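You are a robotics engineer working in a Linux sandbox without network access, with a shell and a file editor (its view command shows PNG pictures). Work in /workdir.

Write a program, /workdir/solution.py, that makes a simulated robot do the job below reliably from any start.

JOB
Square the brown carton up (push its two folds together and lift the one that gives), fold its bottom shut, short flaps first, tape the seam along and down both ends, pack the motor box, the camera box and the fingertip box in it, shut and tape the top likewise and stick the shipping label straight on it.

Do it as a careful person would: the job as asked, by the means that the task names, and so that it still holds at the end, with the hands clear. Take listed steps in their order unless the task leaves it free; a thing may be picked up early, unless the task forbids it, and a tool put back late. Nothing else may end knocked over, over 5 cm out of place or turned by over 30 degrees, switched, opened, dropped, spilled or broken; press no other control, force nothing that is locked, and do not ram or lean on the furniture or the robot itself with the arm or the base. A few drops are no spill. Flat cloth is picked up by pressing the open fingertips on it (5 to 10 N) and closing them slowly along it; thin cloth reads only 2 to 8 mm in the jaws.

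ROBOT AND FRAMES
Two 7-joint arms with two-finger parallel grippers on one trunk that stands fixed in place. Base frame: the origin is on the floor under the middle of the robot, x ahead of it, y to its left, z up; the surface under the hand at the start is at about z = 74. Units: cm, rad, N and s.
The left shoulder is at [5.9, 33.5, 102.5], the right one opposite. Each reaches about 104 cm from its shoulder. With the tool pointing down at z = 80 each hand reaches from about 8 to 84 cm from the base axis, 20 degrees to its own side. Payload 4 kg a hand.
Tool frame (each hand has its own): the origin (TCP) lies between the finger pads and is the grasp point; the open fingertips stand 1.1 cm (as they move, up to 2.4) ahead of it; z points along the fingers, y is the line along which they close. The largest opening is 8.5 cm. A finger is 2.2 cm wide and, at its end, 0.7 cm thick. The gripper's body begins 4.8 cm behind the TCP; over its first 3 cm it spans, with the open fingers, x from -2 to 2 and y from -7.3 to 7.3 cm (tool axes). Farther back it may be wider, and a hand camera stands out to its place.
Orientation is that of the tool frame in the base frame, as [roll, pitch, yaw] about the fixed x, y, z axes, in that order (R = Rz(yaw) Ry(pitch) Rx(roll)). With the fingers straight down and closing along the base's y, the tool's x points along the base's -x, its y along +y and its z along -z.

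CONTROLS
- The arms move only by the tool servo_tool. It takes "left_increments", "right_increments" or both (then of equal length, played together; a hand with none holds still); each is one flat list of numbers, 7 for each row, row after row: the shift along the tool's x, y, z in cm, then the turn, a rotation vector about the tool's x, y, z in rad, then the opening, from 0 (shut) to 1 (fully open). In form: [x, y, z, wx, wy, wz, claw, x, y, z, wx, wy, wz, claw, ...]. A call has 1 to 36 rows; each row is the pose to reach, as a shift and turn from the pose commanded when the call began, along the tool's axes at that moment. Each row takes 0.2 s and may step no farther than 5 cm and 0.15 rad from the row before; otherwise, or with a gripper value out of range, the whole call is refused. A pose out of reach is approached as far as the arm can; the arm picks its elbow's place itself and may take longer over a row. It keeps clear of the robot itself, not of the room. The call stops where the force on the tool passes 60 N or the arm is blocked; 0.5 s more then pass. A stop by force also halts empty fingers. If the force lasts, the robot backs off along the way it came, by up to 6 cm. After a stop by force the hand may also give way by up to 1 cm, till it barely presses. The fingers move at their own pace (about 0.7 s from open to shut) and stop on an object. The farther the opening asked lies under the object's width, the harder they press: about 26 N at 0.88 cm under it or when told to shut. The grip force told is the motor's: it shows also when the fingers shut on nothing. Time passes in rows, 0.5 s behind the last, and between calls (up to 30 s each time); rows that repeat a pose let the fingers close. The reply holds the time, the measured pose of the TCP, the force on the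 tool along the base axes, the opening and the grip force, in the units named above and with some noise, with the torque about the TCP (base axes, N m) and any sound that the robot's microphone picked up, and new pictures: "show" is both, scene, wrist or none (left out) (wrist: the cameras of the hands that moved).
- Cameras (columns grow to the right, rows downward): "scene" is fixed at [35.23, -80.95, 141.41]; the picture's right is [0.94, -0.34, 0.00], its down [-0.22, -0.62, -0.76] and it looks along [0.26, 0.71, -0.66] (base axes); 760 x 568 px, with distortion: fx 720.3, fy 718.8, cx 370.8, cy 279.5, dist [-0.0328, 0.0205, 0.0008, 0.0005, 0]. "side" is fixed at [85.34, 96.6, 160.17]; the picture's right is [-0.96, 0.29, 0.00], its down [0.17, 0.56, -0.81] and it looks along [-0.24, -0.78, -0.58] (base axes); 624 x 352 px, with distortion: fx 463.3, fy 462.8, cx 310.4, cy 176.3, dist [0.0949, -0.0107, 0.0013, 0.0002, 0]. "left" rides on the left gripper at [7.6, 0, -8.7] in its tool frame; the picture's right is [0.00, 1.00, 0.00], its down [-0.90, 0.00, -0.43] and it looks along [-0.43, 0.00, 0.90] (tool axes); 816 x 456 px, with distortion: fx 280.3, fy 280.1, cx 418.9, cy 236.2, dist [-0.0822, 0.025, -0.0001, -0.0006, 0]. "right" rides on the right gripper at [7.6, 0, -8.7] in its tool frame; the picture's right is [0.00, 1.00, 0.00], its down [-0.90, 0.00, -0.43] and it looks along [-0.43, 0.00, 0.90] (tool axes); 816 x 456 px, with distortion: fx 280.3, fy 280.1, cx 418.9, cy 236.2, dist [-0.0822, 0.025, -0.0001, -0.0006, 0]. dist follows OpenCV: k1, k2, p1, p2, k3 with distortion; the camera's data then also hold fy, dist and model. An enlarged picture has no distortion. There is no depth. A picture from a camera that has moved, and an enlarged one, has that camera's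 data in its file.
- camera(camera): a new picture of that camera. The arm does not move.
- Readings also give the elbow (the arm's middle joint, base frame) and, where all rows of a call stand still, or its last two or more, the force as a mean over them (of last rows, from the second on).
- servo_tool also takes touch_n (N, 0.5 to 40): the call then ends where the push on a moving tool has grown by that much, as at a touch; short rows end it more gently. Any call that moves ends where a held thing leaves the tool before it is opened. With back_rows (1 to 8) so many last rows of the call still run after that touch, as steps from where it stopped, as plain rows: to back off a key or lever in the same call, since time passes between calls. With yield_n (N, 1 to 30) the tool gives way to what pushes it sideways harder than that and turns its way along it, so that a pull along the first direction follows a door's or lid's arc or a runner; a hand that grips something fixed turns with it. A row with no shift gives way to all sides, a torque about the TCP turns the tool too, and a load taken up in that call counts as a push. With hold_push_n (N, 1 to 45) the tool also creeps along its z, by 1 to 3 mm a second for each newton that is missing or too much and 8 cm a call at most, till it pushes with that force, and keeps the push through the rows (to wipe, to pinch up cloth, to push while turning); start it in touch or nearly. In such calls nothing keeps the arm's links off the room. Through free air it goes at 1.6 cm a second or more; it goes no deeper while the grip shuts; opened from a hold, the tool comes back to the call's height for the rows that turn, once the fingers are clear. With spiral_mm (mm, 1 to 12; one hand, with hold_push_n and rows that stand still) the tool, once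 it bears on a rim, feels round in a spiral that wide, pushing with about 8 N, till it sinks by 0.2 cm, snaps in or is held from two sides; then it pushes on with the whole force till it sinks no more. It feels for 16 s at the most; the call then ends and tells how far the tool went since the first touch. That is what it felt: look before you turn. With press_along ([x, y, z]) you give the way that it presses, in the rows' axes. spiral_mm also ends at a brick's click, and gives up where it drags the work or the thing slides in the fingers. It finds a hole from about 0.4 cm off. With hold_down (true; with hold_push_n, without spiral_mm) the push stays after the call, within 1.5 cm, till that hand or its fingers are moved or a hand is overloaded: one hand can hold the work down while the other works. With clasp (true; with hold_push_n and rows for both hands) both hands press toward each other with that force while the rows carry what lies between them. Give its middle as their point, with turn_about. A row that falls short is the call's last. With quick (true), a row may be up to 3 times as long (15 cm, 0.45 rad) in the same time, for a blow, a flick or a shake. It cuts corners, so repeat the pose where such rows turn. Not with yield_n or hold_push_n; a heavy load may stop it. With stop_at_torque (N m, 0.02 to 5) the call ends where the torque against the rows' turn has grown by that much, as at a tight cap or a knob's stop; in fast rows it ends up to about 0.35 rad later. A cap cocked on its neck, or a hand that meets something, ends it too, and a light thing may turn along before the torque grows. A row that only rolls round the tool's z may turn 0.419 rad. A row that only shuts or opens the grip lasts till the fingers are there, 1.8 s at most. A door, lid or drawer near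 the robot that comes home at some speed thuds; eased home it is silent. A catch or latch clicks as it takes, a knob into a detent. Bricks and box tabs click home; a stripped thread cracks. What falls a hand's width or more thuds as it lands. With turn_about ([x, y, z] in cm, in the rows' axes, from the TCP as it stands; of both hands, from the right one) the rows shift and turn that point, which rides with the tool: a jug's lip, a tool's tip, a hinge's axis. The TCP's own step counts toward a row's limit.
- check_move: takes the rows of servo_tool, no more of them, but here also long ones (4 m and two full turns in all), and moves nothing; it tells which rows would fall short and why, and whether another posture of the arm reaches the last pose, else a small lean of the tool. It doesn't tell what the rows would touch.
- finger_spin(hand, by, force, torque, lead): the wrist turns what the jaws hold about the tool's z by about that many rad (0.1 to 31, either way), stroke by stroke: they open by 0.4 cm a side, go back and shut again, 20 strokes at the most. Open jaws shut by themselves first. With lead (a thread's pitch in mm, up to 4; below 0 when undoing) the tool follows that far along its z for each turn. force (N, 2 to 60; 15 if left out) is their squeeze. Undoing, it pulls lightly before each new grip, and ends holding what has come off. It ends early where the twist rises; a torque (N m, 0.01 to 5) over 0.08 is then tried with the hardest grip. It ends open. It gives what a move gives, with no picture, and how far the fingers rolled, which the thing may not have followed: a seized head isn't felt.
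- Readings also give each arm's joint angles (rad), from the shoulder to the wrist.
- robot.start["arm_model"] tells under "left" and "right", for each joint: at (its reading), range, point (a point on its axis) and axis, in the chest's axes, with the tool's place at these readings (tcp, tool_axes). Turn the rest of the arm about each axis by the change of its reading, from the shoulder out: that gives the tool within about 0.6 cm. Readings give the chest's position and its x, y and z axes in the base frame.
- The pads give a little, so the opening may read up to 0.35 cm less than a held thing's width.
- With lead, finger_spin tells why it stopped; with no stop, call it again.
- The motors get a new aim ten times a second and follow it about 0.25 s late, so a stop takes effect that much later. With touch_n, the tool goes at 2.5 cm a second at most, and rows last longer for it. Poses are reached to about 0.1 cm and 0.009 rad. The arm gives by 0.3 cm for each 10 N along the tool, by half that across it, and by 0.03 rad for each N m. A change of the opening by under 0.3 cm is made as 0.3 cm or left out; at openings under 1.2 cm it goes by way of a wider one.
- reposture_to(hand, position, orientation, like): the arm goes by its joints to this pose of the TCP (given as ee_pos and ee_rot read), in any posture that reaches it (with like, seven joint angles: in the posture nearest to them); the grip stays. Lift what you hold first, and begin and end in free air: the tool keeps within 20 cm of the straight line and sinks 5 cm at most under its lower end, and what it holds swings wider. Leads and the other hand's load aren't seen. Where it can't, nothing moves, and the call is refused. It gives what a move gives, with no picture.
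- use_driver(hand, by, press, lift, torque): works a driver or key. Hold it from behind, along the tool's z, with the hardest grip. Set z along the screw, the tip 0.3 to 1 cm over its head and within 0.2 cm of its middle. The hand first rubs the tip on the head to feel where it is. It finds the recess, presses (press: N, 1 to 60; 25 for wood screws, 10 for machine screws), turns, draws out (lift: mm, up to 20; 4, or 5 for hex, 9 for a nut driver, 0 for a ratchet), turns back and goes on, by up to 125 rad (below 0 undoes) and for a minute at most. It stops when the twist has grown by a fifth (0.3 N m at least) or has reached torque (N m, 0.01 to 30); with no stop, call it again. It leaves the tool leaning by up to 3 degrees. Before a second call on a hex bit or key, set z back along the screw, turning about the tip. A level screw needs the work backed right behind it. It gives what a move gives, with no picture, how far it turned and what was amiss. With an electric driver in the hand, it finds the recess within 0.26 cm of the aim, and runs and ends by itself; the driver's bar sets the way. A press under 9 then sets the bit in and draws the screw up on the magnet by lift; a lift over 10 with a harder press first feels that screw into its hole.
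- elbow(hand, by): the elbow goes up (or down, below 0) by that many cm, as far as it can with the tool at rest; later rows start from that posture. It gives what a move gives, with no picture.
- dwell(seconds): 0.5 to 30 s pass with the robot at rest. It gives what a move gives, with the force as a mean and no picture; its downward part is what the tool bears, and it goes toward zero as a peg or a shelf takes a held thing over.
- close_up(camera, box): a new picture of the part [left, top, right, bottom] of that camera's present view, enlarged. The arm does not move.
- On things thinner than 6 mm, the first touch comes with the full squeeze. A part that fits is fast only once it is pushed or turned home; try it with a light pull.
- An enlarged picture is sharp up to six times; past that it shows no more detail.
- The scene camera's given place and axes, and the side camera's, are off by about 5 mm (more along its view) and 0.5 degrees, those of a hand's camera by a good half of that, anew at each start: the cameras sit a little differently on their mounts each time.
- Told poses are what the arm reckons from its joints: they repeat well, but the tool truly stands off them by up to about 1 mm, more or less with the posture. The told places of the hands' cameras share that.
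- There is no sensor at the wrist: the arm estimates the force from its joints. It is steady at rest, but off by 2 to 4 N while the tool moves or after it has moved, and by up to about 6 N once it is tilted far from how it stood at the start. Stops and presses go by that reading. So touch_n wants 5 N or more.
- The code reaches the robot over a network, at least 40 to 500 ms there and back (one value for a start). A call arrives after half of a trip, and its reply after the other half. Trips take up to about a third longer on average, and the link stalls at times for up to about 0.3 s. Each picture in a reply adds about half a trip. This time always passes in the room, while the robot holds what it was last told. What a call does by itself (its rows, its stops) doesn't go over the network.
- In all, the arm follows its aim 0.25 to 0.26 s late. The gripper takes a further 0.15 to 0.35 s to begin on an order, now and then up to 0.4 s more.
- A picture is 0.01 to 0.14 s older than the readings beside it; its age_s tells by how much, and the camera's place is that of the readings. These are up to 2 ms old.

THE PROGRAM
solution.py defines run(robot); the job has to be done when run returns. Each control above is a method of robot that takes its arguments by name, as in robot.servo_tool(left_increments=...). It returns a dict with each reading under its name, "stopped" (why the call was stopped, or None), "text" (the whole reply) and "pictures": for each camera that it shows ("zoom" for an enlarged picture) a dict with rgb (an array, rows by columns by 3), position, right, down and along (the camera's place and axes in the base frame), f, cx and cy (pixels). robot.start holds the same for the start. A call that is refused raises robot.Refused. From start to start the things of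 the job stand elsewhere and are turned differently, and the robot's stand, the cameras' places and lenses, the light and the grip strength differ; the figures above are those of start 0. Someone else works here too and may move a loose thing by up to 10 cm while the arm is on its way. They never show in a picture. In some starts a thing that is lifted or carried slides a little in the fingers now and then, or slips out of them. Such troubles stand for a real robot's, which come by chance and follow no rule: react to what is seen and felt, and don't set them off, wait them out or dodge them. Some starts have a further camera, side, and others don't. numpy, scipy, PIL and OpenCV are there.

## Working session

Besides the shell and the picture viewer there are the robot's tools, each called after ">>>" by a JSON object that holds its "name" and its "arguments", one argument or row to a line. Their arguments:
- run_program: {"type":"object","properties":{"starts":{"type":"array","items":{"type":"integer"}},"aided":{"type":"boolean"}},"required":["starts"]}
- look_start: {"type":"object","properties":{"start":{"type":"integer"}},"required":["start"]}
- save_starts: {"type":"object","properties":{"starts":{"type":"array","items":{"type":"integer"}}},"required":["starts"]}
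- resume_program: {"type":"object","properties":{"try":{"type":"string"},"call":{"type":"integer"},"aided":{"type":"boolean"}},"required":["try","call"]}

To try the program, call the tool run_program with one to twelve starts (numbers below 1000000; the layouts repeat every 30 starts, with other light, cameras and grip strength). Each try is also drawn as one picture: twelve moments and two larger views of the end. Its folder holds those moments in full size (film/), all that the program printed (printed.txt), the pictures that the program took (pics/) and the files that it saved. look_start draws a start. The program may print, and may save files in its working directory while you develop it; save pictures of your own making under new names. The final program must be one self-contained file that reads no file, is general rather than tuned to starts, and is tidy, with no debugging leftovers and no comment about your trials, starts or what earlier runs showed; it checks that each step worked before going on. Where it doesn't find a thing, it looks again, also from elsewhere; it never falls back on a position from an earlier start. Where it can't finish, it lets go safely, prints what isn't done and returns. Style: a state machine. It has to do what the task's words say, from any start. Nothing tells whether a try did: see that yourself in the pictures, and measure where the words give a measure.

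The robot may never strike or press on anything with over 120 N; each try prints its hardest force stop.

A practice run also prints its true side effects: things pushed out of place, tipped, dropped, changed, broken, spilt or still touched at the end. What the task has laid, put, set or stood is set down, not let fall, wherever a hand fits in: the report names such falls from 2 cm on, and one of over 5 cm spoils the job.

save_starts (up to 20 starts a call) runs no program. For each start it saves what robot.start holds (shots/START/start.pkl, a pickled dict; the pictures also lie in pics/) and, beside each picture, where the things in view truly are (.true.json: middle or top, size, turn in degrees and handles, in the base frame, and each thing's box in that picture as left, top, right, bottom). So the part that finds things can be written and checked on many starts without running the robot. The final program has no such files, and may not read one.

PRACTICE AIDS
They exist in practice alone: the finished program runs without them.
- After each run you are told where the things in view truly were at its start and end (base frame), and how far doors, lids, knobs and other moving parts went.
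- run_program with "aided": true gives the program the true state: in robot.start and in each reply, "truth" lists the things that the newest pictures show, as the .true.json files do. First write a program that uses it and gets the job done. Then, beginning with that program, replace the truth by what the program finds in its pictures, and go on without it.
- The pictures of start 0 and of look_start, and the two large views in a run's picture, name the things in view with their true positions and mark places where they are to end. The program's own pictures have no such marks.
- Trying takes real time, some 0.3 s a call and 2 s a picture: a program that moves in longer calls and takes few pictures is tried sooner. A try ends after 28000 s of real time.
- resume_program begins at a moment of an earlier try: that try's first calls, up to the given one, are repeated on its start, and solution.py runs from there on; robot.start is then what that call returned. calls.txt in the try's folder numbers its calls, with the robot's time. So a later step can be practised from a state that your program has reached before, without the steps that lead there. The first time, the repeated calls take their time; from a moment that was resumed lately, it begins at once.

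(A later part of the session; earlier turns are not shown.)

>>> {"name": "run_program", "arguments": {
  "starts": [17,0,7,16],
  "aided": true
}}

```text
start 17: the program ran to its end; ended at 797 s after 326 calls; force stops 5, the hardest at 69 N; side effects: pk camera is still touched; picture: runs/041_start17/film.png
truly, at the start (base frame, cm): brown carton middle [47.5, -15.9, 74.2], turned -90.0 degrees; motor box middle [34.8, 15.4, 76.0], turned -173.0 degrees; brown carton inside top [43.0, -15.9, 83.4], turned -90.0 degrees; camera box middle [37.1, 24.5, 75.7], turned 124.0 degrees; fingertip box middle [47.4, 11.3, 75.5], turned -44.0 degrees; shipping label middle [59.0, 8.0, 81.5], turned -90.0 degrees; label feeder middle [61.6, 8.0, 77.7], turned -90.0 degrees; masking tape middle [58.5, 27.0, 75.2], turned -90.0 degrees; brown carton back wall middle [47.5, -34.1, 75.2], turned to 178.0 degrees (shut 90.0, open 0.0); brown carton right wall middle [47.5, -36.0, 74.5], turned to 2.0 degrees (shut 90.0, open 0.0); brown carton back bottom flap middle [37.8, -34.1, 75.2], turned to 0.0 degrees (shut 90.0, open 0.0); brown carton back top flap middle [57.2, -34.1, 75.2], turned to 0.0 degrees (shut 90.0, open 0.0); brown carton left wall middle [47.5, -14.0, 74.9], turned to 2.0 degrees (shut 90.0, open 0.0); brown carton right bottom flap middle [38.2, -36.0, 74.5], turned to -0.0 degrees (shut 90.0, open 0.0); brown carton right top flap middle [56.8, -36.0, 74.5], turned to -0.0 degrees (shut 90.0, open 0.0); brown carton left bottom flap middle [38.2, -14.0, 74.9], turned to 0.0 degrees (shut 90.0, open 0.0)
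truly, at the end (base frame, cm): brown carton middle [32.5, -26.5, 74.2], turned -63.0 degrees; motor box middle [54.1, -14.5, 76.0], turned -165.0 degrees; brown carton inside top [28.5, -28.5, 83.4], turned -63.0 degrees; camera box middle [41.9, -45.9, 111.5], turned 0.0 degrees; fingertip box middle [47.4, 11.3, 75.5], turned -44.0 degrees; shipping label middle [59.7, 9.4, 81.5], turned -93.0 degrees; brown carton back wall middle [32.6, -26.7, 92.7], turned to 90.6 degrees (shut 90.0, open 0.0); brown carton right wall middle [37.6, -36.6, 83.5], turned to 89.4 degrees (shut 90.0, open 0.0); brown carton back top flap middle [40.9, -22.4, 90.9], turned to 22.9 degrees (shut 90.0, open 0.0); brown carton right top flap middle [46.0, -32.4, 83.4], turned to -1.0 degrees (shut 90.0, open 0.0); brown carton back bottom flap middle [28.1, -29.0, 88.1], turned to 90.2 degrees (shut 90.0, open 0.0); brown carton right bottom flap middle [31.5, -34.5, 83.5], turned to 92.4 degrees (shut 90.0, open 0.0); red tape gun middle [52.7, -59.5, 76.9], turned 10.0 degrees; brown carton front bottom flap middle [28.0, -28.8, 78.8], turned to 90.3 degrees (shut 90.0, open 0.0); brown carton left bottom flap middle [25.5, -22.8, 83.4], turned to 91.1 degrees (shut 90.0, open 0.0); brown carton left wall middle [27.5, -16.6, 83.5], turned to 89.4 degrees (shut 90.0, open 0.0)
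truly, parts that move: brown carton back wall turns from 90 (shut) to 0 (open) degrees: 178 at the start, 45 to 178 on the way, 90.6 at the end; brown carton right wall turns from 90 (shut) to 0 (open) degrees: 2 at the start, 2 to 135 on the way, 89.4 at the end; brown carton back bottom flap turns from 90 (shut) to 0 (open) degrees: 0 at the start, -1.1 to 90.5 on the way, 90.2 at the end; brown carton back top flap turns from 90 (shut) to 0 (open) degrees: 0 at the start, -0.5 to 27.4 on the way, 22.9 at the end; brown carton left wall turns from 90 (shut) to 0 (open) degrees: 2 at the start, 2 to 135 on the way, 89.4 at the end; brown carton right bottom flap turns from 90 (shut) to 0 (open) degrees: -0 at the start, -3.2 to 162.8 on the way, 92.4 at the end; brown carton right top flap turns from 90 (shut) to 0 (open) degrees: -0 at the start, -1.2 to -0 on the way, -1 at the end; brown carton left bottom flap turns from 90 (shut) to 0 (open) degrees: 0 at the start, 0 to 158.1 on the way, 91.1 at the end
stow: a box has met something on its way down
stow: a box has met something on its way down
stow: a box has met something on its way down
stow: a box has met something on its way down
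Not done: pack the camera box, pack the fingertip box, shut the top, tape the top, stick the label on.

start 0: the program ran to its end; ended at 1191 s after 565 calls; force stops 0; side effects: none; picture: runs/041_start0/film.png
truly, at the start (base frame, cm): brown carton middle [61.8, -15.9, 74.2], turned -95.0 degrees; motor box middle [43.8, 5.2, 76.0], turned -66.0 degrees; brown carton inside top [57.3, -15.5, 83.4], turned -95.0 degrees; camera box middle [43.2, 29.3, 75.7], turned -32.0 degrees; fingertip box middle [45.1, 17.0, 75.5], turned 45.0 degrees; shipping label middle [65.6, 15.8, 81.5], turned -83.0 degrees; brown carton left bottom flap middle [52.7, -13.2, 74.9], turned to 0.0 degrees (shut 90.0, open 0.0); brown carton front bottom flap middle [52.1, -15.0, 74.2], turned to 0.0 degrees (shut 90.0, open 0.0); brown carton back bottom flap middle [50.6, -33.2, 75.2], turned to 0.0 degrees (shut 90.0, open 0.0); brown carton right bottom flap middle [50.8, -35.1, 74.5], turned to -0.0 degrees (shut 90.0, open 0.0); brown carton left wall middle [62.0, -14.0, 74.9], turned to 2.0 degrees (shut 90.0, open 0.0); brown carton back wall middle [60.2, -34.0, 75.2], turned to 178.0 degrees (shut 90.0, open 0.0); brown carton right wall middle [60.0, -35.9, 74.5], turned to 2.0 degrees (shut 90.0, open 0.0); label feeder middle [68.2, 16.1, 77.7], turned -83.0 degrees; brown carton left top flap middle [71.2, -14.8, 74.9], turned to 0.0 degrees (shut 90.0, open 0.0); brown carton front top flap middle [71.4, -16.7, 74.2], turned to 0.0 degrees (shut 90.0, open 0.0)
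truly, at the end (base frame, cm): brown carton middle [58.9, -15.4, 79.2], turned -74.0 degrees; motor box middle [52.2, -16.3, 76.6], turned -162.0 degrees; brown carton inside top [50.0, -17.9, 74.8], turned -74.0 degrees; camera box middle [44.9, -18.2, 76.4], turned 15.0 degrees; fingertip box middle [39.8, 6.1, 75.5], turned 135.0 degrees; shipping label middle [65.6, 15.8, 81.5], turned -83.0 degrees; brown carton right top flap middle [53.1, -28.8, 88.5], turned to -0.0 degrees (shut 90.0, open 0.0); brown carton back top flap middle [40.4, -20.8, 88.9], turned to -8.4 degrees (shut 90.0, open 0.0); brown carton right wall middle [53.0, -28.8, 79.2], turned to 89.4 degrees (shut 90.0, open 0.0); red tape gun middle [55.7, -54.7, 76.9], turned 10.0 degrees; brown carton back wall middle [41.1, -20.6, 79.2], turned to 90.6 degrees (shut 90.0, open 0.0); brown carton front top flap middle [58.8, -15.4, 88.9], turned to 1.2 degrees (shut 90.0, open 0.0); brown carton right bottom flap middle [51.8, -24.4, 74.6], turned to 90.7 degrees (shut 90.0, open 0.0); brown carton left top flap middle [47.2, -8.3, 88.4], turned to 13.1 degrees (shut 90.0, open 0.0)
truly, parts that move: brown carton left bottom flap turns from 90 (shut) to 0 (open) degrees: 0 at the start, 0 to 163.7 on the way, 90 at the end; brown carton front bottom flap turns from 90 (shut) to 0 (open) degrees: 0 at the start, -0.1 to 90.5 on the way, 90.3 at the end; brown carton back bottom flap turns from 90 (shut) to 0 (open) degrees: 0 at the start, -1.5 to 90.4 on the way, 90.1 at the end; brown carton right bottom flap turns from 90 (shut) to 0 (open) degrees: -0 at the start, -1.5 to 156.2 on the way, 90.7 at the end; brown carton left wall turns from 90 (shut) to 0 (open) degrees: 2 at the start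, 2 to 135.1 on the way, 89.4 at the end; brown carton back wall turns from 90 (shut) to 0 (open) degrees: 178 at the start, 45 to 178 on the way, 90.6 at the end; brown carton right wall turns from 90 (shut) to 0 (open) degrees: 2 at the start, 2 to 135 on the way, 89.4 at the end; brown carton left top flap turns from 90 (shut) to 0 (open) degrees: 0 at the start, 0 to 28.7 on the way, 13.1 at the end
stow: the carton has been moved
stow: the carton has been moved
Not done: pack the fingertip box, shut the top, tape the top, stick the label on.

start 7: the program ran to its end; ended at 803 s after 318 calls; force stops 0; side effects: none; picture: runs/041_start7/film.png
truly, at the start (base frame, cm): brown carton middle [62.0, -17.2, 74.2], turned -109.0 degrees; motor box middle [51.1, 2.2, 76.0], turned -108.0 degrees; brown carton inside top [57.8, -15.7, 83.4], turned -109.0 degrees; camera box middle [54.7, 18.5, 75.7], turned 121.0 degrees; fingertip box middle [62.1, 2.8, 75.5], turned 98.0 degrees; shipping label middle [70.5, 7.3, 81.5], turned -83.0 degrees; brown carton back bottom flap middle [46.8, -31.2, 75.2], turned to 0.0 degrees (shut 90.0, open 0.0); brown carton left bottom flap middle [53.8, -12.3, 74.9], turned to 0.0 degrees (shut 90.0, open 0.0); brown carton front bottom flap middle [52.8, -14.0, 74.2], turned to 0.0 degrees (shut 90.0, open 0.0); brown carton right bottom flap middle [46.6, -33.1, 74.5], turned to -0.0 degrees (shut 90.0, open 0.0); brown carton back wall middle [56.0, -34.4, 75.2], turned to 178.0 degrees (shut 90.0, open 0.0); brown carton left wall middle [62.6, -15.4, 74.9], turned to 2.0 degrees (shut 90.0, open 0.0); brown carton right wall middle [55.3, -36.2, 74.5], turned to 2.0 degrees (shut 90.0, open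 0.0); masking tape middle [68.5, 27.0, 75.2], turned -90.0 degrees; brown carton back top flap middle [65.1, -37.6, 75.2], turned to 0.0 degrees (shut 90.0, open 0.0)
truly, at the end (base frame, cm): brown carton middle [63.1, -13.7, 79.2], turned -74.0 degrees; motor box middle [57.3, -11.8, 76.7], turned 16.0 degrees; brown carton inside top [54.2, -16.2, 74.8], turned -74.0 degrees; camera box middle [49.2, -14.2, 76.5], turned -164.0 degrees; fingertip box middle [62.8, 5.7, 75.5], turned 92.0 degrees; shipping label middle [70.5, 7.3, 81.5], turned -83.0 degrees; brown carton right top flap middle [57.2, -26.9, 88.5], turned to 0.0 degrees (shut 90.0, open 0.0); brown carton back top flap middle [45.3, -18.5, 88.9], turned to 0.9 degrees (shut 90.0, open 0.0); brown carton right wall middle [57.2, -26.9, 79.2], turned to 90.4 degrees (shut 90.0, open 0.0); brown carton back wall middle [45.2, -18.5, 79.2], turned to 89.6 degrees (shut 90.0, open 0.0); red tape gun middle [60.5, -59.9, 76.9], turned 11.0 degrees; brown carton front top flap middle [63.1, -13.7, 88.9], turned to 0.8 degrees (shut 90.0, open 0.0)
truly, parts that move: brown carton back bottom flap turns from 90 (shut) to 0 (open) degrees: 0 at the start, 0 to 90.4 on the way, 90 at the end; brown carton left bottom flap turns from 90 (shut) to 0 (open) degrees: 0 at the start, 0 to 158.3 on the way, 90 at the end; brown carton front bottom flap turns from 90 (shut) to 0 (open) degrees: 0 at the start, 0 to 90.5 on the way, 90.3 at the end; brown carton right bottom flap turns from 90 (shut) to 0 (open) degrees: -0 at the start, -1.5 to 161.3 on the way, 90.5 at the end; brown carton back wall turns from 90 (shut) to 0 (open) degrees: 178 at the start, 45 to 178 on the way, 89.6 at the end; brown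 carton left wall turns from 90 (shut) to 0 (open) degrees: 2 at the start, 2 to 135 on the way, 90.4 at the end; brown carton right wall turns from 90 (shut) to 0 (open) degrees: 2 at the start, 2 to 135 on the way, 90.4 at the end; brown carton back top flap turns from 90 (shut) to 0 (open) degrees: 0 at the start, -3.5 to 1.4 on the way, 0.9 at the end
pack: no hand can take the fingertip box
pack: no hand can take the fingertip box
pack: no hand can take the fingertip box
pack: no hand can take the fingertip box
Not done: pack the fingertip box, shut the top, tape the top, stick the label on.

start 16: the program ran to its end; ended at 302 s after 114 calls; force stops 1, the hardest at 60 N; side effects: none; picture: runs/041_start16/film.png
truly, at the start (base frame, cm): brown carton middle [35.4, -11.0, 74.2], turned -85.0 degrees; motor box middle [30.2, 6.5, 76.0], turned -48.0 degrees; brown carton inside top [31.0, -11.4, 83.4], turned -85.0 degrees; camera box middle [40.0, 26.5, 75.7], turned 129.0 degrees; fingertip box middle [42.8, 12.6, 75.5], turned 118.0 degrees; shipping label middle [53.6, 13.8, 81.5], turned -83.0 degrees; label feeder middle [56.2, 14.1, 77.7], turned -83.0 degrees; brown carton left top flap middle [44.5, -8.3, 74.9], turned to 0.0 degrees (shut 90.0, open 0.0); brown carton front top flap middle [45.1, -10.1, 74.2], turned to 0.0 degrees (shut 90.0, open 0.0); brown carton left wall middle [35.3, -9.1, 74.9], turned to 2.0 degrees (shut 90.0, open 0.0); brown carton back top flap middle [46.7, -28.3, 75.2], turned to 0.0 degrees (shut 90.0, open 0.0); brown carton back wall middle [37.0, -29.1, 75.2], turned to 178.0 degrees (shut 90.0, open 0.0); brown carton right top flap middle [46.4, -30.2, 74.5], turned to -0.0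 degrees (shut 90.0, open 0.0); brown carton right wall middle [37.2, -31.0, 74.5], turned to 2.0 degrees (shut 90.0, open 0.0); masking tape middle [53.5, 32.0, 75.2], turned -90.0 degrees; brown carton left bottom flap middle [26.0, -9.9, 74.9], turned to 0.0 degrees (shut 90.0, open 0.0)
truly, at the end (base frame, cm): brown carton middle [43.0, -7.4, 74.2], turned -93.0 degrees; motor box middle [29.5, 11.2, 76.0], turned -47.0 degrees; brown carton inside top [38.6, -7.2, 83.4], turned -93.0 degrees; camera box middle [40.0, 26.5, 75.7], turned 129.0 degrees; fingertip box middle [42.8, 12.6, 75.5], turned 118.0 degrees; shipping label middle [53.6, 13.8, 81.5], turned -84.0 degrees; red tape gun middle [45.9, -54.6, 76.9], turned 10.0 degrees; brown carton right wall middle [42.5, -18.9, 83.5], turned to 88.1 degrees (shut 90.0, open 0.0); brown carton right top flap middle [51.8, -19.3, 83.4], turned to 0.0 degrees (shut 90.0, open 0.0); brown carton right bottom flap middle [33.2, -18.6, 83.4], turned to -1.2 degrees (shut 90.0, open 0.0); masking tape middle [53.5, 32.0, 75.2], turned -90.0 degrees; brown carton back wall middle [43.0, -8.0, 92.7], turned to 91.9 degrees (shut 90.0, open 0.0); brown carton back top flap middle [52.7, -8.4, 92.8], turned to -1.2 degrees (shut 90.0, open 0.0); brown carton back bottom flap middle [33.3, -7.6, 92.8], turned to -0.4 degrees (shut 90.0, open 0.0)
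truly, parts that move: brown carton left top flap turns from 90 (shut) to 0 (open) degrees: 0 at the start, 0 to 7.2 on the way, 6.4 at the end; brown carton front top flap turns from 90 (shut) to 0 (open) degrees: 0 at the start, 0 to 0.3 on the way, 0.1 at the end; brown carton left wall turns from 90 (shut) to 0 (open) degrees: 2 at the start, 2 to 135 on the way, 88.1 at the end; brown carton back top flap turns from 90 (shut) to 0 (open) degrees: 0 at the start, -8.2 to 0 on the way, -1.2 at the end; brown carton back wall turns from 90 (shut) to 0 (open) degrees: 178 at the start, 45 to 178 on the way, 91.9 at the end; brown carton right top flap turns from 90 (shut) to 0 (open) degrees: -0 at the start, -0 to -0 on the way, 0 at the end; brown carton right wall turns from 90 (shut) to 0 (open) degrees: 2 at the start, 2 to 135 on the way, 88.1 at the end; brown carton left bottom flap turns from 90 (shut) to 0 (open) degrees: 0 at the start, 0 to 3 on the way, 1.1 at the end
square: the left arm finds no way there
square: the left arm finds no way there
square: the left arm finds no way there
square: stopped in row 24 (right hand): the force on the tool passed its limit at 60 N (the readings are from 
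Not done: square the carton, fold the bottom shut, tape the bottom, pack the motor box, pack the camera box, p
```

```bash
cd /workdir; cat tmp/mock_all.txt | cut -c1-260; cat > dev/lg.sh <<'EOF'
#!/bin/bash
# dev/lg.sh run from_call to_call [all] : compact log
awk -v a=$2 -v b=$3 '{ if (match($0,/#[0-9]+ /) && $1 ~ /^#/) n=substr($1,2)+0; if ($1=="==") n=$4+0; if (n>=a && n<=b) print }' /workdir/runs/$1/log.txt | if [ -z "$4" ]; then grep -v " repo .*w[0-9.]* $\| pic[0-9]\|> agreement\|> confirm $"; else cat; fi | sed 's/\.0\b//g; s/, /,/g; s/ -0\b/ 0/g; s/stopped in row/row/' | cut -c1-${W:-200}
EOF
chmod +x dev/lg.sh; dev/lg.sh 041_start16 15 120
```

```text
== 0    why ['pick_plans'] right no IK; reach 74.0 76.0
OK @90(50,-18,16)[13] @0(50,-18,16)[2] @-90(50,-18,16)[23, 28, 99, 99, 99, 99, 99, 99] sim 854 s, 305 calls, cpu 87
== 2    why ['pick_plans'] right no IK; reach 77.0 75.0
   why ['pick_plans'] left cost [] opt 14 gap -0.8 step 2.0 block -0.8 [64. 13. 82.] [11.  9.  0.] ball 18 [60. 17. 81.  1.] beside 99.0 strain 0.0 reach 49-52 [-0.4  0.8 -1.   1.6  0.9  1.   2.2]
   why ['pick_plans'] right no IK; reach 85.0 76.0
   why ['pick_plans'] left cost [] opt 49 gap -0.1 step 1.7 block -0.1 [64. 13. 82.] [11.  9.  0.] ball 12 [57. 18. 81.  1.] beside 99.0 strain 0.0 reach 36-39 [-0.5  1.2 -1.6  2.  -1.3 -1.5  1.6]
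   why ['pick_plans'] right cost [] opt 36 gap -0.1 step 1.7 block -0.1 [64. 13. 82.] [11.  9.  0.] ball 17 [57. 18. 81.  1.] beside 99.0 strain 0.0 reach 66-67 [ 1.4  1.3  1.5  0.9 -1.   1.1  2.6]
pack: no hand can take the fingertip box @90(50,-18,16)[14] @0(48,-18,16)[2] @-90(50,-18,16)[23, 28, 99, 99, 99, 99, 26, 99] sim 529 s, 187 calls, cpu 115
== 4 square: the left arm finds no way there 
   sim 75 s, 26 calls, cpu 29
== 6 OK @90(52,-16,16)[99, 99, 15, 99, 99, 99, 99, 99] @0(44,-32,8)[1, 1, 1, 1, 1, 1, 1, 1] @-90(52,-30,16)[31, 99, 99, 99, 99, 99, 99, 99] sim 809 s, 303 calls, cpu 87
== 8    why ['pick_plans'] left cost [] opt 15 gap -0.7 step 2.0 block -0.7 [64. -1. 82.] [11.  9.  0.] ball 13 [58. -0. 81.  1.] beside 99.0 strain 0.0 reach 55-57 [-0.   1.1 -1.3  1.3 -2.2 -1.3  0.4]
   why ['pick_plans'] right cost [] opt 15 gap -0.7 step 2.0 block -0.7 [64. -1. 82.] [11.  9.  0.] ball 13 [58. -0. 81.  1.] beside 99.0 strain 0.0 reach 62-64 [ 1.1  1.1  1.2  1.1  2.4 -1.6 -1.8]
OK @90(50,-28,16)[16, 99, 99, 99, 99, 99, 99, 99] @0(48,-28,8)[2] @-90(48,-28,8)[35, 30, 99, 99, 32, 99, 99, 99] hand_over.l29:7.5 sim 855 s, 321 calls, cpu 101
== 10 OK @90(44,-24,16)[99, 13] @0(42,-24,0)[4, 4, 8, 3] @-90(48,-12,16)[26, 34, 33, 40, 99, 99, 23, 99] pack.r11:7.7 sim 871 s, 317 calls, cpu 91
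== 12 OK @90(48,-20,8)[16, 99, 99, 99, 99, 99, 14] hold_down.l35:6.2 @0(48,-26,8)[1] @-90(50,-20,16)[33, 33, 99, 99, 99, 99, 23, 99] pack.r0:4.9 sim 864 s, 312 calls, cpu 104
== 14 OK @90(44,-28,8)[17, 14] @0(44,-28,16)[3] @-90(44,-28,8)[99, 32, 99, 99, 99, 99, 32, 99] fold_top.l3:4.7 tape.r0:6.0 sim 862 s, 318 calls, cpu 108
== 16 square: the left arm finds no way there 
   sim 72 s, 24 calls, cpu 30
== 18 OK @90(44,-12,16)[99, 11] @0(40,-24,16)[4, 3] @0(42,-22,0)[13, 99, 99, 8, 4] @-90(50,-16,16)[30, 30, 31, 99, 99, 99, 25, 99] turn.r16:5.5 take_label.l7:7.1 sim 893 s, 336 calls, cpu 100
== 20    why ['pick_plans'] left cost [] opt 14 gap -0.4 step 2.0 block -0.4 [ 50. -18.  84.] [19. 23. 20.] ball 19 [51. -5. 83.  2.] beside 99.0 strain 0.0 reach 51-54 [ 0.1  1.2 -1.6  1.5  1.4  1.6  1.4]
   why ['pick_plans'] right cost [] opt 14 gap -0.4 step 2.0 block -0.4 [ 50. -18.  84.] [19. 23. 20.] ball 19 [51. -5. 83.  2.] beside 99.0 strain 0.0 reach 51-54 [ 0.7  0.6 -0.   1.5  0.2  0.8  2.5]
OK @90(50,-18,16)[99, 17, 13] @0(46,-26,8)[2] @-90(50,-18,16)[26, 27, 99, 23, 99, 99, 38, 99] hand_over.l36:10.4 sim 899 s, 328 calls, cpu 84
== 22 OK @90(40,-24,16)[14, 11] @0(42,-26,8)[1] @-90(48,-24,16)[29, 99, 23, 99, 40, 34, 99, 99] sim 843 s, 315 calls, cpu 94
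== 24 fold_top: there is no place to work on the carton @90(44,-26,16)[14, 18, 99, 13] @0(46,-28,8)[1] @-90(46,-26,16)[26, 99, 34, 99, 99, 99, 31, 99] sim 610 s, 225 calls, cpu 120
== 26 OK @90(46,-24,8)[14] @0(42,-24,8)[3] @-90(46,-24,8)[34, 99, 99, 99, 99, 99, 99, 99] turn.r13:6.5 tape.r0:5.8 sim 855 s, 320 calls, cpu 96
== 28 OK @90(44,-24,16)[99, 13] @0(42,-24,0)[5, 4, 10, 3] @-90(48,-12,16)[26, 34, 99, 41, 23, 99, 99, 99] sim 858 s, 310 calls, cpu 76
== 1 OK @90(42,-22,8)[11] @0(38,-22,8)[3] @-90(46,-24,16)[99, 99, 27, 99, 44, 99, 99, 25] pack.r0:6.3 sim 914 s, 326 calls, cpu 74
== 3 OK @90(50,-28,16)[18, 99, 99, 99, 17, 99, 99, 99] @0(50,-28,16)[2] @0(46,-28,8)[99, 4] @-90(50,-28,16)[30, 99, 99, 32, 36, 99, 99, 99] sim 917 s, 341 calls, cpu 139
== 5    why ['pick_plans'] left cost [] opt 4 gap -1.0 step 2.0 block -1.0 [48. 17. 75.] [11.  7.  2.] ball 0 [49. 17. 76.  1.] beside 99.0 strain 0.0 reach 43-47 [-0.   0.5 -0.7  1.8  0.4  1.  -2.5]
   why ['pick_plans'] right cost [] opt 3 gap -1.0 step 2.0 block -1.0 [48. 17. 75.] [11.  7.  2.] ball 6 [49. 16. 76.  1.] beside 99.0 strain 0.0 reach 62-65 [ 0.6  1.  -0.8  0.9  0.6  1.4 -2.7]
   why ['pick_plans'] left cost [] opt 8 gap -1.0 step 2.0 block -1.0 [48. 17. 75.] [11.  7.  2.] ball 0 [49. 17. 76.  1.] beside 99.0 strain 0.0 reach 43-47 [-0.   0.5 -0.7  1.8  0.4  1.  -2.5]
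   why ['pick_plans'] right cost [] opt 7 gap -1.0 step 2.0 block -1.0 [48. 17. 75.] [11.  7.  2.] ball 6 [49. 15. 76.  1.] beside 99.0 strain 0.0 reach 62-65 [ 0.6  1.  -0.8  0.9  0.6  1.4 -2.7]
pack: no hand can take the camera box @90(44,-26,8)[13] @0(42,-24,8)[2] @-90(46,-30,16)[99, 99, 99, 99, 99, 99, 34, 99] sim 499 s, 182 calls, cpu 92
== 7    why ['pick_plans'] left cost [] opt 15 gap -0.7 step 1.7 block -0.7 [70.  7. 82.] [11.  9.  0.] ball 17 [67.  2. 82.  1.] beside 99.0 strain 0.0 reach 69-72 [ 0.7  1.1  0.4  0.5 -0.1  1.7  1. ]
   why ['pick_plans'] right cost [] opt 15 gap -0.7 step 1.7 block -0.7 [70.  7. 82.] [11.  9.  0.] ball 17 [67.  2. 82.  1.] beside 99.0 strain 0.0 reach 64-67 [ 0.1  1.3 -1.5  0.9  1.1  1.5 -2.4]
   why ['pick_plans'] left cost [] opt 7 gap -0.4 step 2.0 block -0.4 [73.  8. 78.] [11. 12.  8.] ball 18 [68.  1. 81.  1.] beside 99.0 strain 0.0 reach 66-69 [ 0.8  1.   0.8  0.8  2.4 -1.5 -1.9]
OK @90(54,-18,16)[23, 99, 99, 99, 16, 99, 99, 99] @0(48,-24,8)[2] @-90(54,-24,16)[29, 99, 99, 99, 99, 99, 99, 99] hand_over.r28:6.2 sim 916 s, 333 calls, cpu 95
== 9    why ['pick_plans'] right no IK; reach 85.0 75.0
OK @90(54,-18,16)[16, 99, 99, 99, 99, 99, 99, 99] @0(50,-18,16)[3] @-90(54,-10,16)[99, 99, 99, 99, 99, 99, 99, 26] hold_down.l17:8.7 sim 820 s, 302 calls, cpu 85
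== 11 OK @90(38,-24,8)[18, 14, 16, 99, 19, 9, 99, 11] @0(42,-28,8)[2] @-90(50,-24,16)[34, 38, 28, 99, 99, 99, 99, 99] pack.r0:5.3 sim 887 s, 321 calls, cpu 132
== 13 OK @90(46,-22,8)[13] @0(42,-22,8)[3] @-90(48,-16,16)[30, 29, 23, 99, 99, 99, 99, 31] sim 847 s, 309 calls, cpu 84
== 15 OK @90(46,-20,8)[13] @0(42,-20,8)[3] @-90(46,-20,8)[26, 29, 99, 26, 99, 99, 99, 99] sim 848 s, 310 calls, cpu 75
== 17 OK @90(48,-20,16)[11] @0(46,-20,8)[2] @-90(48,-20,16)[22, 28, 99, 99, 99, 99, 33, 99] sim 868 s, 305 calls, cpu 76
== 19 OK @90(44,-24,16)[99, 14] @0(42,-24,0)[4, 4, 7, 3] @-90(48,-14,16)[27, 34, 99, 41, 22, 99, 99, 99] sim 902 s, 333 calls, cpu 93
== 21 OK @90(48,-22,16)[17, 17, 99, 17, 8, 99, 13] @0(46,-28,16)[2] @-90(46,-28,8)[99, 32, 99, 45, 99, 99, 99, 99] sim 820 s, 310 calls, cpu 105
== 23 turn: there is no place to work on the carton @90(54,-22,16)[99, 99, 99, 99, 20, 99, 99, 99] hold_down.l46:7.4 @0(52,-28,8)[2] sim 409 s, 135 calls, cpu 74
== 25 OK @90(50,-18,16)[13] @0(46,-18,8)[3] @-90(52,-14,16)[28, 28, 99, 99, 39, 99, 99, 26] stow.l0:5.1 sim 817 s, 304 calls, cpu 102
== 27 OK @90(42,-22,8)[12] @0(38,-22,8)[3] @-90(46,-26,16)[99, 39, 39, 99, 99, 99, 27, 99] sim 927 s, 333 calls, cpu 72
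== 29 OK @90(48,-18,16)[10] @0(46,-20,8)[2] @-90(48,-18,16)[22, 32, 28, 99, 99, 99, 99, 99] sim 887 s, 327 calls, cpu 85
  > find_bench 24
  > see gun True Place(46 -54.8 9.6) true ([45.9,-54.6,76.9],10)
  > see label True Place(53.7 13.8 6.9) true ([53.6,13.8,81.5],-83)
  > see motor box True Place(30.1 6.5 131.1) true ([30.2,6.5,76],-48)
  > see camera box True Place(40 26.6 127.8) true ([40,26.5,75.7],129)
  > see fingertip box True Place(42.9 12.5 116.6) true ([42.8,12.6,75.5],118)
  > find_flat_carton Carton(36.3 -20 5 0 3 0 0 0 0)
== place_flat  call 15  t 39  cpu 6
  > plan left #3 cost 0.4
  > plan right #0 cost 2.1
  #19 75s place_flat:14 S l[35.1,-7,88.9] F[1,-0,-1] w0.00 r[37.3,-33,89] F[-0,-0,-1] w0.00 
  #22 76s place_flat:15 S l[35,-6.9,78.5] F[-1,1,0] w0.00 r[37.2,-33,78.5] F[-0,-1,0] w0.00 
  #23 78s place_flat:16 S l[35.1,-7,77.6] F[-0,2,12] w0.00 r[37.3,-33,77.6] F[-3,-4,16] w0.00 
  #24 80s place_flat:17 S l[42.4,-11.6,77.6] F[-4,4,9] w0.00 r[42.4,-37.7,77.6] F[-4,3,14] w0.00 
  #25 81s place_flat:19 S l[42.5,-11.6,89] F[0,1,0] w0.00 r[42.4,-37.9,89] F[2,-2,-2] w0.00 
== place_flat  call 25  t 81  cpu 21
  > watch Carton(42.5 -24.6 0.2 0 3 0 0 0 0) true ([42.4,-24.7,74.7],0,'bbf:0 btf:0 bw:178 lbf:0 ltf:0 lw:2 rbf:0 rtf:0 rw:2')
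== open_up  call 29  t 88  cpu 25
  > plan left #0 cost 1.2
  > plan right #1 cost 2.2
  #33 120s open_up:11 S l[42.4,-1.7,90.5] F[-1,0,-1] w0.00 r[40.6,-47,90.8] F[1,-0,-2] w0.00 
  #36 122s open_up:12 S l[42.4,-1.7,78.3] F[-0,-0,0] w0.00 r[40.5,-46.9,78.6] F[0,-2,0] w0.00 
  #37 126s open_up:13 S l[42.5,-3.2,76.5] F[-2,22,7] w0.00 r[40.4,-44.7,81.1] F[-2,-23,3] w0.00 
  #38 133s open_up:14 S l[42.3,-2.9,76.6] F[-0,2,1] w0.00 r[40.4,-25.5,94.5] F[-2,-1,-2] w0.00 
  #39 138s open_up:15 S l[42.3,-1.8,76.6] F[1,-2,1] w0.00 r[40.6,-45,83.8] F[2,-2,-0] w0.00 
  #40 139s open_up:17 S l[42.3,-1.8,90.6] F[-0,1,-0] w0.00 r[40.5,-45,97.8] F[-1,-2,-1] w0.00 
== square  call 40  t 139  cpu 29
  > watch Carton(42.4 -23.5 0.5 0 29.2 0 0 0 0) true ([42.4,-23.4,78.8],0,'bbf:0 btf:0 bw:151 fbf:0 lbf:0 ltf:0 lw:29 rbf:0 rtf:0 rw:29')
  > plan left #3 cost 1.9
  > plan left #3 cost 1.9
square: the left arm finds no way there
  #46 150s back_off:8 S l[38.2,-8.1,110.8] F[2,-0,0] w0.00 
== square  call 46  t 150  cpu 34
  > watch Carton(42.4 -23.5 0.5 0 29.2 0 0 0 0) true ([42.4,-23.4,78.8],0,'bbf:0 btf:0 bw:151 fbf:0 ftf:0 lbf:0 ltf:0 lw:29 rbf:0 rtf:0 rw:29')
  > plan left #3 cost 1.9
  > plan left #3 cost 1.9
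square: the left arm finds no way there
  #52 160s back_off:8 S l[38,-8,110.8] F[0,0,-0] w0.00 
== square  call 52  t 160  cpu 38
  > watch Carton(42.4 -23.5 0.4 0 29.2 0 0 0 0) true ([42.4,-23.4,78.8],0,'bbf:0 btf:0 bw:151 fbf:0 ftf:0 lbf:0 ltf:0 lw:29 rbf:0 rtf:0 rw:29')
  > plan left #3 cost 1.9
  > plan left #3 cost 1.9
square: the left arm finds no way there
  #58 170s back_off:8 S l[38,-8,110.9] F[0,1,-0] w0.00 
== square  call 58  t 170  cpu 43
  > watch Carton(42.4 -23.5 0.5 0 29.4 0 0 0 0) true ([42.4,-23.4,78.8],0,'bbf:0 btf:0 bw:151 fbf:0 ftf:0 lbf:0 ltf:0 lw:29 rbf:0 rtf:0 rw:29')
  > plan left #3 cost 2.3
  > plan right #0 cost 0.7
  #67 192s square:9 S l[20.3,-17.7,90] F[-1,-1,-1] w0.00 r[42.6,-46.4,92.5] F[1,-1,1] w0.00 
  #70 194s square:10 S l[24.8,-17.7,78.7] F[0,1,-1] w0.00 r[42.5,-46.4,82.6] F[-1,-2,-1] w0.00 
  #71 196s square:11 S l[27,-17.8,76.5] F[-4,4,11] w0.00 r[42.5,-46.4,82.6] F[-1,-3,-0] w0.00 
  #72 204s square:12 S l[27,-17.8,76.5] F[-4,4,11] w0.00 r[42.3,-16.9,86.8] F[-1,-3,0] w0.00 
  #73 209s square:13 dwel 
  #74 212s square:14 S l[27,-17.9,76.5] F[-4,4,10] w0.00 r[42.4,-32.1,91.5] F[-1,-2,1] w0.00 
  #75 214s square:16 S l[20.2,-17.8,90] F[2,0,-0] w0.00 r[42.4,-32,101.5] F[0,-2,0] w0.00 
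== square  call 75  t 214  cpu 45
  > watch Carton(42.5 -18.8 0.5 0 28.9 0 0 0 0) true ([42.6,-18.6,78.8],1,'bbf:0 btf:0 bw:151 fbf:0 lbf:0 ltf:0 lw:29 rbf:0 rtf:0 rw:29')
  > plan left #21 cost 2.6
  > plan right #0 cost 0.1
  #84 234s square:9 S l[20.7,-11.2,89.9] F[0,0,1] w0.00 r[42.7,-41.8,92.5] F[0,-3,2] w0.00 
  #87 236s square:10 S l[25,-10,78.7] F[2,-1,-2] w0.00 r[42.8,-41.8,82.5] F[-1,-1,0] w0.00 
  #88 238s square:11 S l[27.2,-9.5,76.5] F[-6,0,12] w0.00 r[42.8,-41.8,82.5] F[-1,-1,1] w0.00 
  #89 245s square:12 S l[27.2,-9.5,76.5] F[-5,0,12] w0.00 r[42.3,-12.4,87.1] F[-2,-8,3] w0.00 
  #90 251s square:13 dwel 
  #91 254s square:14 S l[27.2,-9.5,76.5] F[-5,0,12] w0.00 r[42.6,-27.4,91.7] F[1,-2,-0] w0.00 
  #92 256s square:16 S l[20.7,-11.3,90] F[-1,0,-2] w0.00 r[42.5,-27.3,101.7] F[-0,-3,-0] w0.00 
== square  call 92  t 256  cpu 47
  > watch Carton(42.7 -9.1 1.5 0 72.9 0 0 0 0) true ([42.8,-9,83.1],1,'bbf:0 btf:-1 bw:106 fbf:-0 lbf:1 ltf:7 lw:74 rbf:0 rtf:0 rw:74')
  > plan left #9 cost 2
  > plan right #0 cost 0.1
  #103 278s square:9 S l[21,-11.3,90] F[3,1,0] w0.00 r[43.2,-26.9,101.3] F[0,-3,1] w0.00 
  #106 280s square:10 S l[25.4,-10,78.8] F[1,0,1] w0.00 r[43.2,-26.9,91.3] F[0,-2,1] w0.00 
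  #107 282s square:11 S l[27.6,-9.4,76.5] F[-4,0,11] w0.00 r[43.2,-27,91.3] F[0,-2,1] w0.00 
  #108 288s square:12 S l[27.7,-9.4,76.6] F[-1,-0,3] w0.00 r[42.7,-10,88.5] F[-0,-5,3] w0.00 STOP row 24 (right hand): the force on the tool passed its limit at 60 N (the readings are from after the s
square: row 24 (right hand): the force on the tool passed its limit at 60 N (the readings are from after the stop); the commanded pose is now the measured one
  #109 290s back_off:8 S l[26.5,-9.8,93.9] F[1,0,-2] w0.00 
  #110 293s back_off:8 S r[42.6,-10.6,106.5] F[1,-4,0] w0.00 
Not done: square the carton,fold the bottom shut,tape the bottom,pack the motor box,pack the camera box,pack the fingertip box,shut the top,tape the top,stick the label on.
```

View /workdir/runs/041_start16/film.png

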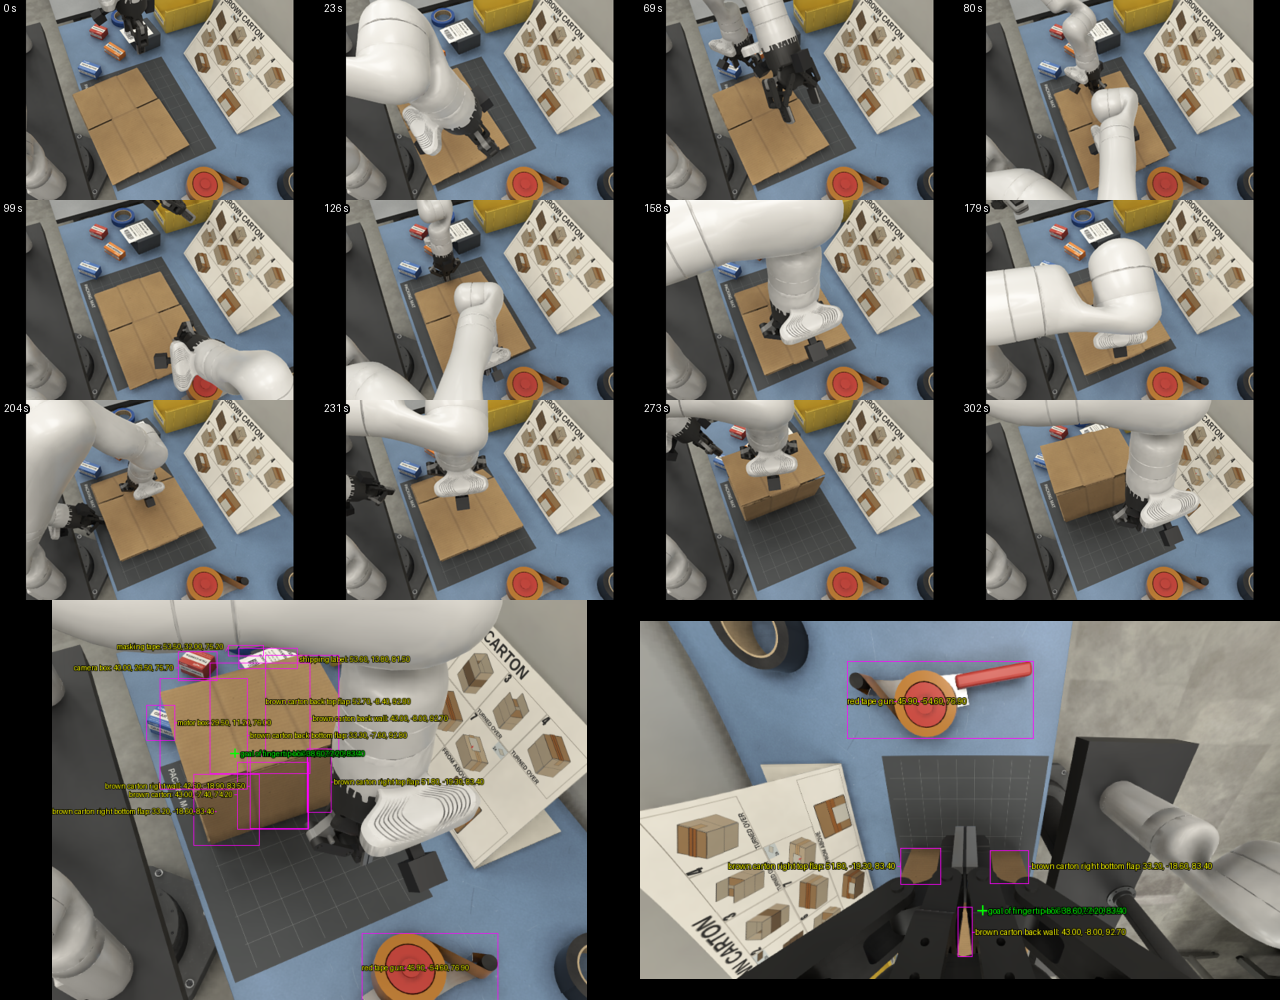

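```bash
cd /workdir && for s in 17 0 7; do echo "--- $s"; grep "square:1[124]\|tape:\|hold_down\|tape_contrasts\|^== check_tape" runs/041_start$s/log.txt | grep -v " repo " | sed 's/\.0\b//g; s/, /,/g; s/stopped in row/row/' | cut -c1-130; done
```

```text
--- 17
  #37 103s square:11 S l[32.3,-23.4,76.5] F[-4,4,9] w0.00 r[44.8,-52.4,83.1] F[0,0,2] w0.00 
  #38 111s square:12 S l[32.4,-23.4,76.5] F[-4,3,9] w0.00 r[45,-23.1,86.9] F[1,1,2] w0.00 
  #40 120s square:14 S l[32.4,-23.4,76.5] F[-4,4,9] w0.00 r[44.9,-38.2,91.6] F[2,1,1] w0.00 
  #55 153s square:11 S l[33.4,-16.2,76.5] F[-4,5,14] w0.00 r[47.3,-46,82.9] F[-0,2,2] w0.00 
  #56 160s square:12 S l[33.4,-16.2,76.5] F[-4,5,14] w0.00 r[48.4,-16.6,87.1] F[-1,0,1] w0.00 
  #58 169s square:14 S l[33.4,-16.2,76.5] F[-4,4,14] w0.00 r[47.8,-31.7,91.7] F[0,1,2] w0.00 
  #72 201s square:11 S l[33.9,-11,76.5] F[-6,4,15] w0.00 r[47.9,-40.2,83] F[1,0,1] w0.00 
  #73 208s square:12 S l[34,-11,76.7] F[-1,2,4] w0.00 r[49.2,-14,89.3] F[-2,-6,8] w0.00 STOP row 33 (right hand): the force on the
  #90 242s square:11 S l[37.7,-8.6,76.5] F[-5,4,13] w0.00 r[43.9,-29,91.9] F[1,2,1] w0.00 
  #91 247s square:12 S l[37.6,-8.8,76.5] F[-3,0,11] w0.00 r[51.5,-15.9,87.9] F[-9,-19,25] w0.00 
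  #93 256s square:14 S l[37.7,-8.8,76.5] F[-3,0,12] w0.00 r[44.5,-28,91.6] F[0,0,1] w0.00 
  #179 491s tape:7 S l[46.1,-12.6,106.7] F[1,-1,0] w8.52 r[51.3,-37.7,119] F[1,0,-1] w2.20 
  #182 493s tape:12 S l[46.1,-12.7,106.7] F[0,-1,0] w8.48 
  #183 495s tape:12 S l[46,-12.8,96.6] F[1,-2,8] w8.56 
  #184 497s tape:12 S l[46.1,-12.9,94.9] F[1,2,20] w8.72 
  #185 500s tape:14 S r[51,-35.8,107] F[-0,0,-2] w2.20 
  #186 507s tape:15 S r[46.4,-16.9,113.9] F[2,-1,2] w2.20 heard: rip,rip,rip,rip 
  #187 508s tape:16 S l[46.1,-12.7,98.7] F[1,-1,-2] w8.48 STOP row 3 (left hand): the held thing left the tool; the commanded pose
  #188 510s tape:16 S l[46.1,-12.7,100.8] F[1,-1,-1] w8.48 
  #189 512s tape:16 S l[46.1,-12.7,100.7] F[1,-1,-1] w0.00 
  #191 519s tape:16 S l[54.9,-12.2,100.8] F[-1,-2,-1] w0.00 
  #192 520s tape:16 S l[54.8,-12.2,97.1] F[-1,-2,-0] w0.00 
  #193 522s tape:16 S l[54.9,-12.2,95.8] F[-1,-0,14] w0.00 
  #194 525s tape:17 S r[41.8,1.8,110.3] F[-2,-1,4] w2.20 heard: rip,rip,rip 
  #195 527s tape:18 S l[54.9,-12.2,101.8] F[-1,-2,-2] w0.00 
  #196 528s tape:18 S l[54.9,-12.2,101.8] F[-1,-2,-2] w0.00 
  #200 541s tape:18 S l[49,-22.4,106.7] F[-1,-2,-0] w8.48 
  #201 543s tape:18 S l[49.1,-22.5,96.2] F[-0,-2,0] w8.52 
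  #202 545s tape:18 S l[49,-22.5,95] F[1,-0,17] w8.56 
  #203 549s tape:19 S r[41.4,3.8,102.5] F[-1,5,-2] w2.20 heard: rip 
  #204 552s tape:20 S r[42.8,-2.4,107.2] F[-3,15,10] w2.32 
  #205 554s tape:21 S r[42.5,-0.7,106.3] F[0,-0,-2] w2.20 
  #206 556s tape:22 S r[42.2,0.2,121.3] F[-1,-0,-2] w2.20 heard: snap 
  #207 558s tape:23 S l[49,-22.5,106.6] F[0,-2,-2] w8.52 
== check_tape  call 224  t 598  cpu 51
  > tape_contrasts [0.89,0.91,0.57,0.54,0.53,0.51,0.49,0.48,0.49,0.42,0.4]
  > tape_contrasts [0.89,0.91,0.57,0.54,0.53,0.51,0.49,0.48,0.49,0.42,0.4]
--- 0
  #51 156s square:11 S l[36.4,-18.8,76.5] F[-9,5,12] w0.00 r[49.1,-48,82.9] F[-2,0,2] w0.00 
  #52 163s square:12 S l[36.5,-18.8,76.5] F[-8,4,11] w0.00 r[49,-18.7,87] F[-1,-0,-0] w0.00 
  #54 172s square:14 S l[36.5,-18.8,76.5] F[-8,4,12] w0.00 r[49,-33.8,91.7] F[-2,0,0] w0.00 
  #69 203s square:11 S l[37.4,-12.3,76.5] F[-7,3,13] w0.00 r[51.5,-42.1,82.6] F[0,1,2] w0.00 
  #70 210s square:12 S l[37.4,-12.3,76.5] F[-7,3,13] w0.00 r[52.3,-12.7,87.1] F[-3,-5,5] w0.00 
  #72 219s square:14 S l[37.4,-12.3,76.5] F[-7,3,13] w0.00 r[51.9,-27.7,91.6] F[-0,1,-1] w0.00 
  #87 250s square:11 S l[37.3,-6.6,76.5] F[-8,2,12] w0.00 r[54.9,-30.3,87.7] F[-0,0,2] w0.00 
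  #88 256s square:12 S l[37.4,-6.6,76.5] F[-6,2,11] w0.00 r[52.6,-6.3,88.4] F[-6,-23,25] w0.00 
  #90 265s square:14 S l[37.4,-6.6,76.5] F[-6,2,12] w0.00 r[53.8,-19.9,91.7] F[1,2,-1] w0.00 
  #161 454s tape:7 S l[48.4,-11,106.8] F[-2,1,2] w8.53 r[54.3,-35.9,118.9] F[1,-0,-6] w2.20 
  #164 455s tape:12 S l[48.4,-11,106.8] F[-2,1,2] w8.53 
  #165 457s tape:12 S l[48.4,-11,96.7] F[0,0,10] w8.56 
  #166 459s tape:12 S l[48.4,-11,94.8] F[-0,0,19] w8.68 
  #167 461s tape:14 S r[53.7,-34.1,107.1] F[1,1,-5] w2.20 
  #168 467s tape:15 S r[48.5,-15.2,114] F[2,0,2] w2.20 heard: rip,rip,rip,rip 
  #169 468s tape:16 S l[48.3,-11,100.8] F[-2,1,4] w8.53 
  #170 470s tape:16 S l[48.3,-11,100.8] F[-2,1,4] w0.00 
  #175 484s tape:16 S l[57.1,-10.4,100.9] F[-1,1,3] w0.00 
  #176 485s tape:16 S l[57.1,-10.3,97.1] F[-4,1,4] w0.00 
  #177 486s tape:16 S l[57.1,-10.3,95.7] F[-4,2,15] w0.00 
  #178 490s tape:17 S r[43.5,3.3,110.3] F[1,-1,-0] w2.20 heard: rip,rip,rip 
  #179 491s tape:18 S l[57.1,-10.4,101.9] F[-0,2,1] w0.00 
  #180 492s tape:18 S l[57.1,-10.4,101.9] F[0,2,1] w0.00 
  #184 499s tape:18 S l[54.1,-22,106.6] F[-1,2,2] w8.53 
  #185 501s tape:18 S l[54.1,-22,96.3] F[-2,1,2] w8.53 
  #186 503s tape:18 S l[54.2,-21.9,94.9] F[-3,3,16] w8.56 
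  #187 507s tape:19 S r[43,5.2,102.6] F[0,5,-5] w2.20 heard: rip 
  #188 510s tape:20 S r[44.6,-1,107.4] F[-1,16,7] w2.32 
  #189 511s tape:21 S r[44.3,0.8,106.4] F[1,0,-4] w2.20 
  #190 513s tape:22 S r[44,1.8,121.4] F[0,1,-7] w2.20 heard: snap 
  #191 515s tape:23 S l[54.1,-22,106.8] F[-3,2,-0] w8.53 
== check_tape  call 204  t 542  cpu 70
  > tape_contrasts [0.7,0.73,0.62,0.62,0.62,0.62,0.59,0.59,0.56,0.67,0.68]
  > tape_contrasts [0.7,0.73,0.62,0.62,0.62,0.62,0.59,0.59,0.56,0.67,0.68]
--- 7
  #50 140s square:11 S l[38.8,-21.5,76.5] F[-3,2,7] w0.00 r[53.5,-50.9,82.7] F[1,2,0] w0.00 
  #51 148s square:12 S l[38.8,-21.5,76.5] F[-3,1,7] w0.00 r[53.7,-21.4,87] F[1,1,1] w0.00 
  #53 156s square:14 S l[38.8,-21.5,76.5] F[-3,1,7] w0.00 r[53.6,-36.6,91.6] F[-0,1,0] w0.00 
  #68 188s square:11 S l[39.1,-15.5,76.5] F[-6,3,12] w0.00 r[54.4,-45,82.4] F[-0,0,0] w0.00 
  #69 195s square:12 S l[39.2,-15.5,76.5] F[-5,2,11] w0.00 r[54.3,-15.7,87.2] F[-2,-9,9] w0.00 
  #71 204s square:14 S l[39.2,-15.5,76.5] F[-5,2,12] w0.00 r[54.3,-30.4,91.7] F[0,2,-0] w0.00 
  #155 434s tape:7 S l[51.8,-8.6,106.8] F[1,0,-1] w8.52 r[57.8,-33.5,119.1] F[0,-0,-4] w2.20 
  #158 436s tape:12 S l[51.8,-8.6,106.8] F[1,0,-1] w8.52 
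  #159 437s tape:12 S l[51.7,-8.7,96.6] F[1,-0,8] w8.56 
  #160 439s tape:12 S l[51.7,-8.8,94.8] F[2,0,14] w8.76 
  #161 441s tape:14 S r[57.3,-31.7,107] F[2,1,-5] w2.20 
  #162 448s tape:15 S r[51.8,-13,113.8] F[1,1,-4] w2.20 heard: rip,rip,rip 
  #163 449s tape:16 S l[51.8,-8.5,100.8] F[1,0,0] w8.52 
  #164 452s tape:16 S l[51.8,-8.6,100.8] F[1,0,0] w0.00 
  #166 459s tape:16 S l[59.9,-7.6,100.8] F[-0,-1,-0] w0.00 
  #167 460s tape:16 S l[59.9,-7.6,97] F[0,-1,-0] w0.00 
  #168 462s tape:16 S l[59.8,-7.6,95.7] F[-0,2,13] w0.00 
  #169 465s tape:17 S r[46.5,5.5,110.2] F[2,-0,-0] w2.20 heard: rip,rip,rip 
  #170 467s tape:18 S l[59.8,-7.7,101.8] F[-1,0,-1] w0.00 
  #171 468s tape:18 S l[59.8,-7.7,101.8] F[-1,1,-0] w0.00 
  #175 474s tape:18 S l[57.7,-19.6,106.7] F[2,-1,1] w8.44 
  #176 476s tape:18 S l[57.7,-19.5,96.3] F[0,-0,1] w8.48 
  #177 477s tape:18 S l[57.7,-19.6,94.9] F[-1,3,14] w8.56 
  #178 482s tape:19 S r[46,7.4,102.5] F[0,4,-4] w2.20 heard: rip,rip 
  #179 485s tape:20 S r[47.6,1.2,107.3] F[-0,14,7] w2.36 
  #180 486s tape:21 S r[47.3,3,106.3] F[2,1,-4] w2.20 
  #181 488s tape:22 S r[46.9,4,121.4] F[1,1,-6] w2.20 heard: snap 
  #182 490s tape:23 S l[57.7,-19.6,106.7] F[1,2,1] w8.48 
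== check_tape  call 193  t 516  cpu 73
  > tape_contrasts [0.78,0.78,0.58,0.57,0.58,0.55,0.52,0.52,0.5,0.23,0.22]
  > tape_contrasts [0.78,0.78,0.58,0.57,0.58,0.55,0.52,0.52,0.5,0.23,0.22]
```

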